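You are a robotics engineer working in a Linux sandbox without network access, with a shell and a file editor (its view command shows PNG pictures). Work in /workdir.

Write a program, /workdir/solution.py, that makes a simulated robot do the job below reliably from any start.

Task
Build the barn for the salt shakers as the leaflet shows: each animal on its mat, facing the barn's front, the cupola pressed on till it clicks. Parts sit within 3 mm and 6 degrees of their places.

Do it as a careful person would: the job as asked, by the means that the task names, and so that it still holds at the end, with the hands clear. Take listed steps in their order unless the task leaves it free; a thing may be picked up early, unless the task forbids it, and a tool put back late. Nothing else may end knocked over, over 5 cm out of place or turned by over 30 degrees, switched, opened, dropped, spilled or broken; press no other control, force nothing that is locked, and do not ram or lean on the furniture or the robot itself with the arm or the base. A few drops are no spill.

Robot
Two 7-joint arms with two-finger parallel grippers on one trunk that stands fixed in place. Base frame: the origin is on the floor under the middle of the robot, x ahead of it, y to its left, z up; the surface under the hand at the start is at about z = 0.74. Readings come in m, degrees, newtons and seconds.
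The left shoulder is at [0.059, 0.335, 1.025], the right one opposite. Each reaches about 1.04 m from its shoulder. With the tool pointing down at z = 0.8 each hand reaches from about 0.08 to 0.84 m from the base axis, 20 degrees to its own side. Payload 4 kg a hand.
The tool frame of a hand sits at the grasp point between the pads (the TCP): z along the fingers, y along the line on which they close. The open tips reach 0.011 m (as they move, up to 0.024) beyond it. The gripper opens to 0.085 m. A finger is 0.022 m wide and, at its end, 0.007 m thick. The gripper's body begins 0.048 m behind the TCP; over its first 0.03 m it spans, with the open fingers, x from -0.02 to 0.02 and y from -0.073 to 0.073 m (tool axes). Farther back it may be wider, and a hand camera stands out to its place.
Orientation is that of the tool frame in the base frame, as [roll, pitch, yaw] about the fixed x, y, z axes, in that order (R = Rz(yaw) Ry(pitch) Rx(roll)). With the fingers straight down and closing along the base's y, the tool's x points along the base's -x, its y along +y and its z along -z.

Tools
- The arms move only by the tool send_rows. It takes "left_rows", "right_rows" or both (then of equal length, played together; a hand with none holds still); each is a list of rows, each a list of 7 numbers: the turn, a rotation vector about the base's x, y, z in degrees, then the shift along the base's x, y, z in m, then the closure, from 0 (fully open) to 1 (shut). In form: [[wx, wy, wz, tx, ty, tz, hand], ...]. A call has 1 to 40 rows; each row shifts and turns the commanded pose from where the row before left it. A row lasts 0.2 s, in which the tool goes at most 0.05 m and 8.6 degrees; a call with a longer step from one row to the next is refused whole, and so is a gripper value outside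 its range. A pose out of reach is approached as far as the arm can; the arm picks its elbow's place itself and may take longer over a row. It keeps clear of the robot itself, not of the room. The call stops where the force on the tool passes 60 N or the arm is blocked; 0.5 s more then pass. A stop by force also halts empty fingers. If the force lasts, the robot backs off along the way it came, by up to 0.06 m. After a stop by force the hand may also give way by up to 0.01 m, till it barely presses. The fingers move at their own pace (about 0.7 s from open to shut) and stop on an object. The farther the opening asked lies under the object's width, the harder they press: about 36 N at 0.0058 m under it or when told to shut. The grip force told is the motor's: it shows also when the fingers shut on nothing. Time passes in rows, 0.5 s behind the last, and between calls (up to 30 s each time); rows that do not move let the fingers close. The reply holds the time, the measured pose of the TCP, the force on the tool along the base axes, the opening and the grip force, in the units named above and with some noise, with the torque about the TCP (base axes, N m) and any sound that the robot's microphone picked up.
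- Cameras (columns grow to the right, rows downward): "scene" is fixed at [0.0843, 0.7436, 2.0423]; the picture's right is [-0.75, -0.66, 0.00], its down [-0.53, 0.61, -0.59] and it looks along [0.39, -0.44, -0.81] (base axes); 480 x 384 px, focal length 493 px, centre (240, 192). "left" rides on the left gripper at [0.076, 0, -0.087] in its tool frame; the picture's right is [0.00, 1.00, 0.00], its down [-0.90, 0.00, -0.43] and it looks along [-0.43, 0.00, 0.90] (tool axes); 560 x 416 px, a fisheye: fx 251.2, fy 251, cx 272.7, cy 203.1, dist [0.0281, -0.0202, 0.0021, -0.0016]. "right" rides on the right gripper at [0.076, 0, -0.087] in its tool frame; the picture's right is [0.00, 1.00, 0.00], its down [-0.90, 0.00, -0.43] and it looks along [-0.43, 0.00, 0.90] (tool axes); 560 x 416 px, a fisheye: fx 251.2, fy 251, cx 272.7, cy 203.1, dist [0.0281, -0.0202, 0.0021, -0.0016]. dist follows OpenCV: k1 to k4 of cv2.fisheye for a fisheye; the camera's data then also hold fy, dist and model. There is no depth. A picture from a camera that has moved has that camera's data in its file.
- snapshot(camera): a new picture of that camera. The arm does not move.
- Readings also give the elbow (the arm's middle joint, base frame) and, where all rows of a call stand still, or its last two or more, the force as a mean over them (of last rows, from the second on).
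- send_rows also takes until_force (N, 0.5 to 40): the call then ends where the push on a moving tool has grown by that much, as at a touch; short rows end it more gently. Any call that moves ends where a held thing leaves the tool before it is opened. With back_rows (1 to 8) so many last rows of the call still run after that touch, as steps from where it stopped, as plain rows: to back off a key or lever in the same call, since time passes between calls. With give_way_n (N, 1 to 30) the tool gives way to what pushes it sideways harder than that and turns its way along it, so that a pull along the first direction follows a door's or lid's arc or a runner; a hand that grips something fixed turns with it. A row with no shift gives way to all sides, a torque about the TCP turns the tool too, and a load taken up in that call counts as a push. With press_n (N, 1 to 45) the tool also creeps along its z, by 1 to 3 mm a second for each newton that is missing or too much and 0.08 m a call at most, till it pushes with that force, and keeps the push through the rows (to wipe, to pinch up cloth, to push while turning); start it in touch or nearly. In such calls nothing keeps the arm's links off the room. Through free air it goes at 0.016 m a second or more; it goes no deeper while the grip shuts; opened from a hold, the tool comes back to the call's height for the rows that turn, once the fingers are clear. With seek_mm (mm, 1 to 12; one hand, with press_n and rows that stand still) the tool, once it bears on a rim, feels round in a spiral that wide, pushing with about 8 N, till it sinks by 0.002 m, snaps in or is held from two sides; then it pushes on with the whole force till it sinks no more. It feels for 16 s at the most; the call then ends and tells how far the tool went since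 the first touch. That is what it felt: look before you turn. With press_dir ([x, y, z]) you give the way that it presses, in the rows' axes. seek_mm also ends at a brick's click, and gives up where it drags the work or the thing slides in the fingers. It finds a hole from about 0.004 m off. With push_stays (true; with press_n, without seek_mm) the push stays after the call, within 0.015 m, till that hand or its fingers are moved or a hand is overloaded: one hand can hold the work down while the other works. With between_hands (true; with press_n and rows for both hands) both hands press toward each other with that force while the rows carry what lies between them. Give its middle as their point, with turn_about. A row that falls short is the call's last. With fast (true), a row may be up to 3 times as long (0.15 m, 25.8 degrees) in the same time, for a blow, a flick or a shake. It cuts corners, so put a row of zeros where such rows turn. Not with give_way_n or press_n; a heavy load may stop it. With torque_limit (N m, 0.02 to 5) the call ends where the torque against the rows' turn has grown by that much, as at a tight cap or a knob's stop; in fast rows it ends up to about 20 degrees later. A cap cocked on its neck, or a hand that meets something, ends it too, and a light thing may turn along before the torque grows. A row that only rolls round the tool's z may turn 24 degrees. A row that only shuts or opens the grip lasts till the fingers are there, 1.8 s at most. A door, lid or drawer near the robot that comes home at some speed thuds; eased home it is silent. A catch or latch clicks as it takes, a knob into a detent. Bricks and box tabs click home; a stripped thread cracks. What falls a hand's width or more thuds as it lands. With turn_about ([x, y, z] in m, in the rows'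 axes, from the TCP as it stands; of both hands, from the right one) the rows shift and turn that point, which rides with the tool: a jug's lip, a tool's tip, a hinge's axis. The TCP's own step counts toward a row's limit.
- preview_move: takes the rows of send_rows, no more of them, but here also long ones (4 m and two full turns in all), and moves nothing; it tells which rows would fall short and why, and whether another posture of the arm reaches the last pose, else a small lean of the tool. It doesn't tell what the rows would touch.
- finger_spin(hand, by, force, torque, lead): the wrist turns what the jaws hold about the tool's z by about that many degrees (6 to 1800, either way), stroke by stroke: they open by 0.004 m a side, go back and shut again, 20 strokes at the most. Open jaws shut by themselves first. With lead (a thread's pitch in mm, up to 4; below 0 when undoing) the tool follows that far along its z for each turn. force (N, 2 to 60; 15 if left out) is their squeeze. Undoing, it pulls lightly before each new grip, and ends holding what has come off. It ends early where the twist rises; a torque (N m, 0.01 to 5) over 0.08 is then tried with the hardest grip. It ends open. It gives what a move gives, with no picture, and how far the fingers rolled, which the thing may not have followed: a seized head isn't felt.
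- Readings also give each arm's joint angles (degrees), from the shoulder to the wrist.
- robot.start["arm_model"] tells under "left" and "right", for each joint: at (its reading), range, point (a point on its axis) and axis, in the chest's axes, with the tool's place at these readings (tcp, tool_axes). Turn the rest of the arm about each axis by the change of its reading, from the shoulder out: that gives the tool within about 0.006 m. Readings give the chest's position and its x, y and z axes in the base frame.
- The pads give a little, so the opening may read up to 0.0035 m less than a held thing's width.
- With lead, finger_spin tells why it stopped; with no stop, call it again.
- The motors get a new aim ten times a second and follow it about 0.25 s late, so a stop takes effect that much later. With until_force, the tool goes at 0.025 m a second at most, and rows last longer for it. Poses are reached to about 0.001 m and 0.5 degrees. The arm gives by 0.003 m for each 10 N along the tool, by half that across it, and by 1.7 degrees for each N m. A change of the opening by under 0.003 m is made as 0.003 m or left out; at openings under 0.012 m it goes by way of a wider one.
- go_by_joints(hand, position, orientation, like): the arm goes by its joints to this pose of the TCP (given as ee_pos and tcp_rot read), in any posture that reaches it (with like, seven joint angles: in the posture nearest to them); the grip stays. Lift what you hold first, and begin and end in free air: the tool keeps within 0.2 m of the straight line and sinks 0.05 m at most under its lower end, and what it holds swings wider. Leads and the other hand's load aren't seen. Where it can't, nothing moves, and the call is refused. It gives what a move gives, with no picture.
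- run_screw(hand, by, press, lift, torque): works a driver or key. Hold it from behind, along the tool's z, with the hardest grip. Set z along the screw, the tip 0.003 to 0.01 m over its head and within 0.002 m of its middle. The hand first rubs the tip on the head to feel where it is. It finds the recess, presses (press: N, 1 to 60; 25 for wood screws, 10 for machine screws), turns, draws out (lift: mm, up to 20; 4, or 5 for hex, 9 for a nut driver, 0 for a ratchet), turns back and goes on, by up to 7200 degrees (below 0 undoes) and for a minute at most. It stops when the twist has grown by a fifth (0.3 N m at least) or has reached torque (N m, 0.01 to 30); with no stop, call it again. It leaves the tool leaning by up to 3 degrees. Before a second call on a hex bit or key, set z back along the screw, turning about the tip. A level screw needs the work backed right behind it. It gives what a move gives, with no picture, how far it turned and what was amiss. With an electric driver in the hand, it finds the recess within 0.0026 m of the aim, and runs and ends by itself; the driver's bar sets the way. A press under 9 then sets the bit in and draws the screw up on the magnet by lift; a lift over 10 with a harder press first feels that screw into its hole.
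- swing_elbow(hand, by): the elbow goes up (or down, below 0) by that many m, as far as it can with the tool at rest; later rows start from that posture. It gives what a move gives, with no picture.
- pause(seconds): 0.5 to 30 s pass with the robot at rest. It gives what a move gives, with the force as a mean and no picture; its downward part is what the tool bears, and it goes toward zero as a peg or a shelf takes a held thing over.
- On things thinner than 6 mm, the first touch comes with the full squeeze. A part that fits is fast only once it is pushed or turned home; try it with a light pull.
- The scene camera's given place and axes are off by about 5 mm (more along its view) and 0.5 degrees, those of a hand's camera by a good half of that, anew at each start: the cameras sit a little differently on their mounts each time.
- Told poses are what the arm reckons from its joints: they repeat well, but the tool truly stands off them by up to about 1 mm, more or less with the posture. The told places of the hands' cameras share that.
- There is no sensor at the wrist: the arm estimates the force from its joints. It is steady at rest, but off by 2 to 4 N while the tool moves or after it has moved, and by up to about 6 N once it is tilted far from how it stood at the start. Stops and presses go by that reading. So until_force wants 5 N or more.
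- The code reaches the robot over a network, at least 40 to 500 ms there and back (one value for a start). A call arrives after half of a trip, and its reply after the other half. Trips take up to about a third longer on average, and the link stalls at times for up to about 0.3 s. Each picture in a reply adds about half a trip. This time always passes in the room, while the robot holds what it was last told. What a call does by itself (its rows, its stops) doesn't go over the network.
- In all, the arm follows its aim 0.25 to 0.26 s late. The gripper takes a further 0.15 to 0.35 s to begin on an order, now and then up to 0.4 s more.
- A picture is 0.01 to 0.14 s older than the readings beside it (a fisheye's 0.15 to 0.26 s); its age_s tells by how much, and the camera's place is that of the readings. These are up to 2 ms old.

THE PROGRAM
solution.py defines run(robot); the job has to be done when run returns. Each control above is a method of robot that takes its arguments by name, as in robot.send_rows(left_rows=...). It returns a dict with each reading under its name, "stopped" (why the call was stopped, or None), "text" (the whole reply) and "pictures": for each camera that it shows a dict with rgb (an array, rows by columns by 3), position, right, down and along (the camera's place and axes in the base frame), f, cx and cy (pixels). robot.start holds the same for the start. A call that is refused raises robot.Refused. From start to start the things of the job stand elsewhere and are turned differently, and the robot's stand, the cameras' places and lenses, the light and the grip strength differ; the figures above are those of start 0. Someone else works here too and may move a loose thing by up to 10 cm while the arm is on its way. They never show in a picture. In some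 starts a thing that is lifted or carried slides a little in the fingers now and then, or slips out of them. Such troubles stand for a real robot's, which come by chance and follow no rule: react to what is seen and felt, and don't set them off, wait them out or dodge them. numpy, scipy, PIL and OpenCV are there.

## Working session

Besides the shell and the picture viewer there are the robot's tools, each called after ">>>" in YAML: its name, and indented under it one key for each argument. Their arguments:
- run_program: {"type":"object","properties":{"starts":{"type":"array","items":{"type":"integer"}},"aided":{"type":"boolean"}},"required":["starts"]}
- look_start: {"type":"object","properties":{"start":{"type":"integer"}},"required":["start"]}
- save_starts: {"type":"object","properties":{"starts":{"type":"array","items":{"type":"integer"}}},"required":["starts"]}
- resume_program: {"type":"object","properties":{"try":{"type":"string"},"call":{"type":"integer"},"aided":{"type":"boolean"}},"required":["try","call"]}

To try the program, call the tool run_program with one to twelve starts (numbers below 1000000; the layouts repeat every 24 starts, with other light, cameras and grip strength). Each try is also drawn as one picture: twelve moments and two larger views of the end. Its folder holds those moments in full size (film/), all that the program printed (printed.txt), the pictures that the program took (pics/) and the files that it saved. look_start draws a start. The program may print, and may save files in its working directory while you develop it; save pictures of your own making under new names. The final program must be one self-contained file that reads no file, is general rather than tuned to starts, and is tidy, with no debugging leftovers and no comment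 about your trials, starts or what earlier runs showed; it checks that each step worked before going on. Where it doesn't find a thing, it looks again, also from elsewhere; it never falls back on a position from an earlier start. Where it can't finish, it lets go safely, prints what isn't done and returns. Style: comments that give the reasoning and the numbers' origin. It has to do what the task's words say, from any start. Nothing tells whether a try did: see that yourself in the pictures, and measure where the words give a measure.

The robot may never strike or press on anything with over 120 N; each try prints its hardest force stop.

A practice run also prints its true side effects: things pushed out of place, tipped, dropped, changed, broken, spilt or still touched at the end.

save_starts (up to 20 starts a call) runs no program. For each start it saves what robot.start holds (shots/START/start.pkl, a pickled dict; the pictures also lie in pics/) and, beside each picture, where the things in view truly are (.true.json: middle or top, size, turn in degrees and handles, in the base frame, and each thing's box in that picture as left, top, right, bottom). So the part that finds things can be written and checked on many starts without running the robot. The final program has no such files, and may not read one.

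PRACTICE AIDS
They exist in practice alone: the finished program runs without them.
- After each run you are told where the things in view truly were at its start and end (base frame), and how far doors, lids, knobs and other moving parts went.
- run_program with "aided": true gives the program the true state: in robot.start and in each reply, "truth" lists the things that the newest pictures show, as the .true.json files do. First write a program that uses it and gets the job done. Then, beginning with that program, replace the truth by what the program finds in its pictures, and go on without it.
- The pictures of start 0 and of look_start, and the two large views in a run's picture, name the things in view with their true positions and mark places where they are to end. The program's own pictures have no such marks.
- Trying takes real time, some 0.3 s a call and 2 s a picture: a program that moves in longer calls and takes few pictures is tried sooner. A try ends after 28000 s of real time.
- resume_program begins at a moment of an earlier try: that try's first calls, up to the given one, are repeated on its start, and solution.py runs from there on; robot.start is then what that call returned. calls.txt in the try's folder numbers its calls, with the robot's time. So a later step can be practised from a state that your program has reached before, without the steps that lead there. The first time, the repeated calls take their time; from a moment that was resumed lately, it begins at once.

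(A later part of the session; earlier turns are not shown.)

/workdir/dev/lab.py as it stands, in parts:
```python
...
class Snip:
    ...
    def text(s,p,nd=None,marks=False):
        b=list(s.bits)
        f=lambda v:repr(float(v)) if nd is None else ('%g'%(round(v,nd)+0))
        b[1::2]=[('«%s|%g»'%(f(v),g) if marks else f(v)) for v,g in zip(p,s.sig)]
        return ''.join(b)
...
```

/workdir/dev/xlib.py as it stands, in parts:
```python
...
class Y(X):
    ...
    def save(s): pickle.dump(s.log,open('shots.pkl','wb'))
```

>>> run_program:
  starts: [138,139,140,141,142,143]

```text
start 138: the program ran to its end; ended at 1289 s after 499 calls; force stops 0; side effects: none; picture: runs/030_start138/film.png
truly, at the start (base frame, m): barn base middle [0.739, -0.158, 0.75], turned -16.0 degrees; back wall middle [0.684, 0.226, 0.796], turned -87.0 degrees; end wall middle [0.581, 0.276, 0.8], turned -87.0 degrees; end wall middle [0.586, 0.166, 0.8], turned -87.0 degrees; stall divider middle [0.531, 0.274, 0.776], turned -87.0 degrees; stall divider middle [0.536, 0.164, 0.776], turned -87.0 degrees; stall gate middle [0.479, 0.314, 0.765], turned -87.0 degrees; stall gate middle [0.484, 0.217, 0.765], turned -87.0 degrees; stall gate middle [0.488, 0.119, 0.765], turned -87.0 degrees; barn gable middle [0.634, 0.224, 0.805], turned -87.0 degrees; loft rail middle [0.434, 0.214, 0.762], turned -87.0 degrees; loft floor middle [0.489, -0.397, 0.76], turned -89.0 degrees; barn roof middle [0.695, -0.402, 0.819], turned -35.0 degrees; weather vane middle [0.353, 0.219, 0.745], turned 2.0 degrees; farm cow shaker middle [0.52, -0.064, 0.77], turned -30.0 degrees; farm pig shaker middle [0.445, -0.04, 0.759], turned -87.0 degrees
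truly, at the end (base frame, m): barn base middle [0.631, -0.101, 0.75], turned -90.0 degrees; back wall middle [0.678, -0.102, 0.8], turned -90.0 degrees; end wall middle [0.637, 0.023, 0.804], turned 180.0 degrees; end wall middle [0.636, -0.226, 0.804], turned 180.0 degrees; stall divider middle [0.637, -0.06, 0.78], turned 0.0 degrees; stall divider middle [0.636, -0.143, 0.78], turned -180.0 degrees; stall gate middle [0.593, -0.018, 0.769], turned -90.0 degrees; stall gate middle [0.592, -0.101, 0.769], turned -90.0 degrees; stall gate middle [0.592, -0.184, 0.769], turned -90.0 degrees; loft rail middle [0.598, -0.101, 0.868], turned -90.0 degrees; loft floor middle [0.636, -0.101, 0.87], turned -90.0 degrees; barn roof middle [0.637, -0.102, 0.931], turned -90.0 degrees; weather vane middle [0.636, -0.102, 1.044], turned -90.0 degrees; farm pig shaker middle [0.632, -0.102, 0.779], turned -90.0 degrees; farm rabbit shaker middle [0.635, -0.184, 0.796], turned -89.0 degrees; cupola middle [0.637, -0.102, 1.019], turned -13.0 degrees
Setback with the base: the base is not where it was.
Setback with the base: the fingers did not get down beside the base.
The barn is built.

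start 139: the program ran to its end; ended at 827 s after 299 calls; force stops 0; side effects: none; picture: runs/030_start139/film.png
truly, at the start (base frame, m): barn base middle [0.816, -0.071, 0.75], turned 77.0 degrees; back wall middle [0.761, 0.27, 0.796], turned -116.0 degrees; end wall middle [0.695, 0.362, 0.8], turned -116.0 degrees; end wall middle [0.647, 0.263, 0.8], turned -116.0 degrees; stall divider middle [0.649, 0.384, 0.776], turned -116.0 degrees; stall divider middle [0.602, 0.285, 0.776], turned -116.0 degrees; stall gate middle [0.623, 0.444, 0.765], turned -116.0 degrees; stall gate middle [0.581, 0.356, 0.765], turned -116.0 degrees; stall gate middle [0.538, 0.267, 0.765], turned -116.0 degrees; barn gable middle [0.716, 0.291, 0.805], turned -116.0 degrees; loft rail middle [0.535, 0.377, 0.762], turned -116.0 degrees; loft floor middle [0.594, -0.362, 0.76], turned -87.0 degrees; barn roof middle [0.77, -0.386, 0.819], turned -84.0 degrees; weather vane middle [0.636, 0.069, 0.745], turned 95.0 degrees; farm cow shaker middle [0.462, 0.001, 0.77], turned -87.0 degrees; farm pig shaker middle [0.505, 0.079, 0.759], turned -18.0 degrees
truly, at the end (base frame, m): barn base middle [0.654, -0.141, 0.756], turned -146.0 degrees; back wall middle [0.761, 0.27, 0.796], turned -116.0 degrees; end wall middle [0.695, 0.362, 0.8], turned -116.0 degrees; end wall middle [0.647, 0.263, 0.8], turned -116.0 degrees; stall divider middle [0.649, 0.384, 0.776], turned -116.0 degrees; stall divider middle [0.602, 0.285, 0.776], turned -116.0 degrees; stall gate middle [0.623, 0.444, 0.765], turned -116.0 degrees; stall gate middle [0.581, 0.356, 0.765], turned -116.0 degrees; stall gate middle [0.538, 0.267, 0.765], turned -116.0 degrees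; barn gable middle [0.716, 0.291, 0.805], turned -116.0 degrees; loft rail middle [0.535, 0.377, 0.762], turned -116.0 degrees; loft floor middle [0.593, -0.365, 0.76], turned -87.0 degrees; barn roof middle [0.77, -0.386, 0.819], turned -84.0 degrees; weather vane middle [0.473, 0.45, 0.745], turned -1.0 degrees; farm cow shaker middle [0.462, 0.001, 0.77], turned -87.0 degrees; farm pig shaker middle [0.505, 0.079, 0.759], turned -18.0 degrees
Setback with the base: the hen has slipped out of the fingers.
Setback with the base: the base has slipped out of the fingers.
Setback with the base: the base is not where it was.
Setback with the base: the base is not where it was.
Setback with the base: the fingers did not get down beside the base.
Setback with the base: the fingers did not get down beside the base.
Setback with the base: the fingers did not get down beside the base.
Setback with the base: the fingers did not get down beside the base.
Setback with the base: the fingers did not get down beside the base.
Setback with the base: the fingers did not get down beside the base.
Setback with the base: the fingers did not get down beside the base.
Setback with the base: the fingers did not get down beside the base.
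Setback with the base: the base is not where it was.
Setback with the base: the fingers did not get down beside the base.
Not done: the back wall, the right end wall, the left end wall, the cow, the pig, the rabbit, the right divider, the left divider, the right gate, the middle gate, the left gate, the loft, the gable, the hen, the owl, the rail, the roof, the cupola, the vane, the cupola's click.

start 140: the program ran to its end; ended at 1477 s after 568 calls; force stops 0; side effects: none; picture: runs/030_start140/film.png
truly, at the start (base frame, m): barn base middle [0.703, -0.051, 0.75], turned -1.0 degrees; back wall middle [0.66, 0.273, 0.796], turned -99.0 degrees; end wall middle [0.571, 0.344, 0.8], turned -99.0 degrees; end wall middle [0.553, 0.235, 0.8], turned -99.0 degrees; stall divider middle [0.521, 0.352, 0.776], turned -99.0 degrees; stall divider middle [0.503, 0.243, 0.776], turned -99.0 degrees; stall gate middle [0.479, 0.402, 0.765], turned -99.0 degrees; stall gate middle [0.463, 0.306, 0.765], turned -99.0 degrees; stall gate middle [0.447, 0.209, 0.765], turned -99.0 degrees; barn gable middle [0.611, 0.281, 0.805], turned -99.0 degrees; loft rail middle [0.414, 0.314, 0.762], turned -99.0 degrees; loft floor middle [0.554, -0.293, 0.76], turned -98.0 degrees; barn roof middle [0.779, -0.387, 0.819], turned -67.0 degrees; weather vane middle [0.734, 0.086, 0.745], turned -42.0 degrees; farm cow shaker middle [0.504, -0.008, 0.77], turned -94.0 degrees; farm pig shaker middle [0.464, 0.093, 0.759], turned -77.0 degrees
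truly, at the end (base frame, m): barn base middle [0.568, -0.041, 0.75], turned -101.0 degrees; back wall middle [0.614, -0.05, 0.8], turned -100.0 degrees; end wall middle [0.596, 0.081, 0.804], turned 170.0 degrees; end wall middle [0.551, -0.164, 0.804], turned 170.0 degrees; stall divider middle [0.58, -0.001, 0.78], turned -11.0 degrees; stall divider middle [0.565, -0.082, 0.78], turned 169.0 degrees; stall gate middle [0.545, 0.048, 0.769], turned -100.0 degrees; stall gate middle [0.53, -0.034, 0.769], turned -101.0 degrees; stall gate middle [0.515, -0.115, 0.769], turned -101.0 degrees; barn gable middle [0.612, -0.048, 0.911], turned -100.0 degrees; loft rail middle [0.537, -0.034, 0.868], turned -100.0 degrees; loft floor middle [0.574, -0.041, 0.87], turned 80.0 degrees; barn roof middle [0.574, -0.042, 0.931], turned -100.0 degrees; weather vane middle [0.575, -0.042, 1.044], turned -101.0 degrees; farm cow shaker middle [0.583, 0.041, 0.79], turned -101.0 degrees; farm pig shaker middle [0.568, -0.041, 0.779], turned -100.0 degrees
Setback with the hen: the hen is not quite in its place.
Setback with the roof: the roof is not where it was.
The barn is built.

start 141: the program ran to its end; ended at 1235 s after 488 calls; force stops 0; side effects: none; picture: runs/030_start141/film.png
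truly, at the start (base frame, m): barn base middle [0.621, -0.02, 0.75], turned -13.0 degrees; back wall middle [0.554, 0.332, 0.796], turned -92.0 degrees; end wall middle [0.456, 0.39, 0.8], turned -92.0 degrees; end wall middle [0.453, 0.28, 0.8], turned -92.0 degrees; stall divider middle [0.406, 0.391, 0.776], turned -92.0 degrees; stall divider middle [0.403, 0.281, 0.776], turned -92.0 degrees; stall gate middle [0.357, 0.436, 0.765], turned -92.0 degrees; stall gate middle [0.354, 0.338, 0.765], turned -92.0 degrees; stall gate middle [0.352, 0.24, 0.765], turned -92.0 degrees; barn gable middle [0.504, 0.334, 0.805], turned -92.0 degrees; loft rail middle [0.304, 0.339, 0.762], turned -92.0 degrees; loft floor middle [0.451, -0.39, 0.76], turned -91.0 degrees; barn roof middle [0.644, -0.357, 0.819], turned 81.0 degrees; weather vane middle [0.321, 0.028, 0.745], turned 72.0 degrees; farm cow shaker middle [0.443, 0.153, 0.77], turned -34.0 degrees; farm pig shaker middle [0.394, 0.074, 0.759], turned 7.0 degrees
truly, at the end (base frame, m): barn base middle [0.551, -0.025, 0.75], turned -90.0 degrees; back wall middle [0.597, -0.026, 0.8], turned -90.0 degrees; end wall middle [0.557, 0.099, 0.804], turned 180.0 degrees; end wall middle [0.556, -0.15, 0.804], turned 180.0 degrees; stall divider middle [0.556, 0.017, 0.78], turned 0.0 degrees; stall divider middle [0.556, -0.066, 0.78], turned 180.0 degrees; stall gate middle [0.513, 0.058, 0.769], turned -91.0 degrees; stall gate middle [0.511, -0.025, 0.769], turned -90.0 degrees; stall gate middle [0.511, -0.108, 0.769], turned -90.0 degrees; barn gable middle [0.595, -0.025, 0.911], turned -90.0 degrees; loft rail middle [0.519, -0.025, 0.868], turned -90.0 degrees; loft floor middle [0.557, -0.026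, 0.87], turned -90.0 degrees; barn roof middle [0.556, -0.026, 0.931], turned 90.0 degrees; weather vane middle [0.557, -0.028, 1.044], turned -91.0 degrees; farm cow shaker middle [0.551, 0.059, 0.79], turned -89.0 degrees; farm pig shaker middle [0.552, -0.025, 0.779], turned -91.0 degrees
The barn is built.

start 142: the program ran to its end; ended at 1241 s after 468 calls; force stops 0; side effects: none; picture: runs/030_start142/film.png
truly, at the start (base frame, m): barn base middle [0.572, -0.08, 0.75], turned -97.0 degrees; back wall middle [0.65, 0.245, 0.796], turned -90.0 degrees; end wall middle [0.55, 0.3, 0.8], turned -90.0 degrees; end wall middle [0.55, 0.19, 0.8], turned -90.0 degrees; stall divider middle [0.5, 0.3, 0.776], turned -90.0 degrees; stall divider middle [0.5, 0.19, 0.776], turned -90.0 degrees; stall gate middle [0.45, 0.343, 0.765], turned -90.0 degrees; stall gate middle [0.45, 0.245, 0.765], turned -90.0 degrees; stall gate middle [0.45, 0.147, 0.765], turned -90.0 degrees; barn gable middle [0.6, 0.245, 0.805], turned -90.0 degrees; loft rail middle [0.4, 0.245, 0.762], turned -90.0 degrees; loft floor middle [0.543, -0.423, 0.76], turned -68.0 degrees; barn roof middle [0.85, -0.192, 0.819], turned 122.0 degrees; weather vane middle [0.485, 0.454, 0.745], turned 81.0 degrees; farm cow shaker middle [0.387, -0.099, 0.77], turned -76.0 degrees; farm pig shaker middle [0.428, 0.042, 0.759], turned 0.0 degrees
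truly, at the end (base frame, m): barn base middle [0.572, -0.08, 0.75], turned -97.0 degrees; back wall middle [0.619, -0.086, 0.8], turned -97.0 degrees; end wall middle [0.592, 0.043, 0.804], turned 173.0 degrees; end wall middle [0.563, -0.205, 0.804], turned 173.0 degrees; stall divider middle [0.582, -0.04, 0.78], turned 173.0 degrees; stall divider middle [0.572, -0.122, 0.78], turned 173.0 degrees; stall gate middle [0.544, 0.007, 0.769], turned -96.0 degrees; stall gate middle [0.534, -0.076, 0.769], turned -97.0 degrees; stall gate middle [0.524, -0.159, 0.769], turned -97.0 degrees; barn gable middle [0.616, -0.085, 0.911], turned -97.0 degrees; loft rail middle [0.541, -0.077, 0.868], turned -96.0 degrees; loft floor middle [0.578, -0.081, 0.87], turned -97.0 degrees; barn roof middle [0.578, -0.081, 0.931], turned 83.0 degrees; weather vane middle [0.578, -0.082, 1.044], turned -97.0 degrees; farm cow shaker middle [0.583, 0.002, 0.79], turned -97.0 degrees; farm pig shaker middle [0.574, -0.082, 0.779], turned -97.0 degrees
The barn is built.

start 143: the program ran to its end; ended at 1521 s after 583 calls; force stops 0; side effects: none; picture: runs/030_start143/film.png
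truly, at the start (base frame, m): barn base middle [0.839, -0.134, 0.75], turned 180.0 degrees; back wall middle [0.71, 0.212, 0.796], turned -96.0 degrees; end wall middle [0.617, 0.278, 0.8], turned -96.0 degrees; end wall middle [0.605, 0.169, 0.8], turned -96.0 degrees; stall divider middle [0.567, 0.283, 0.776], turned -96.0 degrees; stall divider middle [0.555, 0.174, 0.776], turned -96.0 degrees; stall gate middle [0.522, 0.331, 0.765], turned -96.0 degrees; stall gate middle [0.511, 0.234, 0.765], turned -96.0 degrees; stall gate middle [0.501, 0.137, 0.765], turned -96.0 degrees; barn gable middle [0.66, 0.218, 0.805], turned -96.0 degrees; loft rail middle [0.462, 0.239, 0.762], turned -96.0 degrees; loft floor middle [0.601, -0.443, 0.76], turned -84.0 degrees; barn roof middle [0.892, -0.408, 0.819], turned 122.0 degrees; weather vane middle [0.61, -0.109, 0.745], turned 99.0 degrees; farm cow shaker middle [0.48, -0.065, 0.77], turned -171.0 degrees; farm pig shaker middle [0.568, -0.026, 0.759], turned 59.0 degrees
truly, at the end (base frame, m): barn base middle [0.59, -0.101, 0.75], turned -90.0 degrees; back wall middle [0.637, -0.101, 0.8], turned -90.0 degrees; end wall middle [0.596, 0.023, 0.804], turned 180.0 degrees; end wall middle [0.596, -0.226, 0.804], turned -179.0 degrees; stall divider middle [0.595, -0.059, 0.78], turned 180.0 degrees; stall divider middle [0.596, -0.143, 0.78], turned 0.0 degrees; stall gate middle [0.551, -0.018, 0.769], turned -90.0 degrees; stall gate middle [0.552, -0.101, 0.769], turned -89.0 degrees; stall gate middle [0.552, -0.184, 0.769], turned -90.0 degrees; loft rail middle [0.558, -0.102, 0.868], turned -90.0 degrees; loft floor middle [0.596, -0.101, 0.87], turned -90.0 degrees; barn roof middle [0.596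, -0.101, 0.931], turned 90.0 degrees; weather vane middle [0.596, -0.102, 1.044], turned -90.0 degrees; cupola middle [0.596, -0.101, 1.019], turned -122.0 degrees
Setback with the cow: the cow is not quite in its place.
Setback with the roof: the roof is not where it was.
The barn is built.
```

```bash
cd /workdir; python - <<'EOF'
import glob,os
from PIL import Image,ImageDraw
def sheet(items,out):
    W,H=560,416; im=Image.new('RGB',(W*3,H*((len(items)+2)//3)))
    for i,(t,f) in enumerate(items):
        p=Image.open(f).convert('RGB').resize((W,H)); ImageDraw.Draw(p).text((5,5),t+' '+os.path.basename(f),fill=(255,255,0)); im.paste(p,(i%3*W,i//3*H))
    im.save(out)
def pics(r): return sorted(f for f in glob.glob(f'runs/{r}/pics/*.png') if 'scene' not in f)
a=pics('030_start139'); b=pics('029_start137')
sheet([('139',a[i]) for i in (-3,-5,-7,-9,-12,-15)]+[('137',b[i]) for i in (-1,-3,-6)],'v/a.png')
EOF
cmp solution.py <(cat src/*.py) && echo clean
```

```text
clean
```

View /workdir/v/a.png

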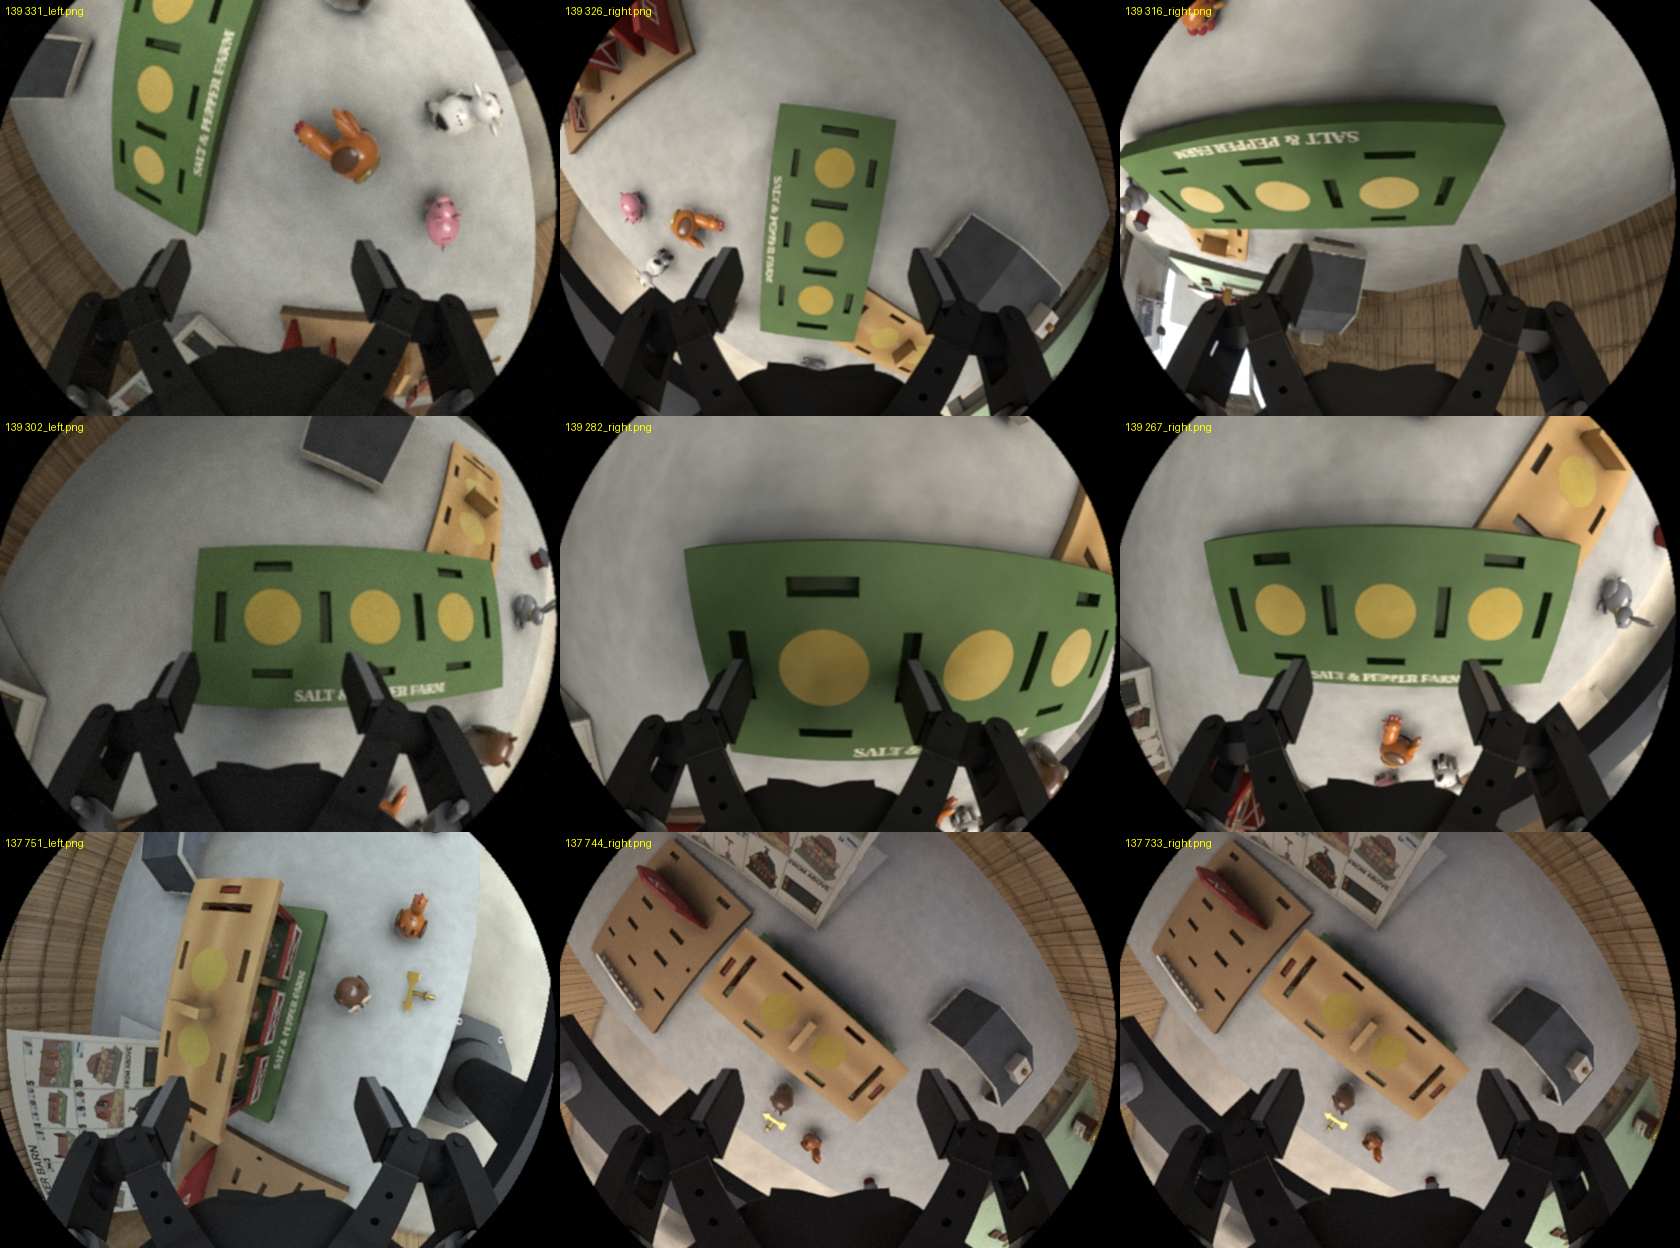

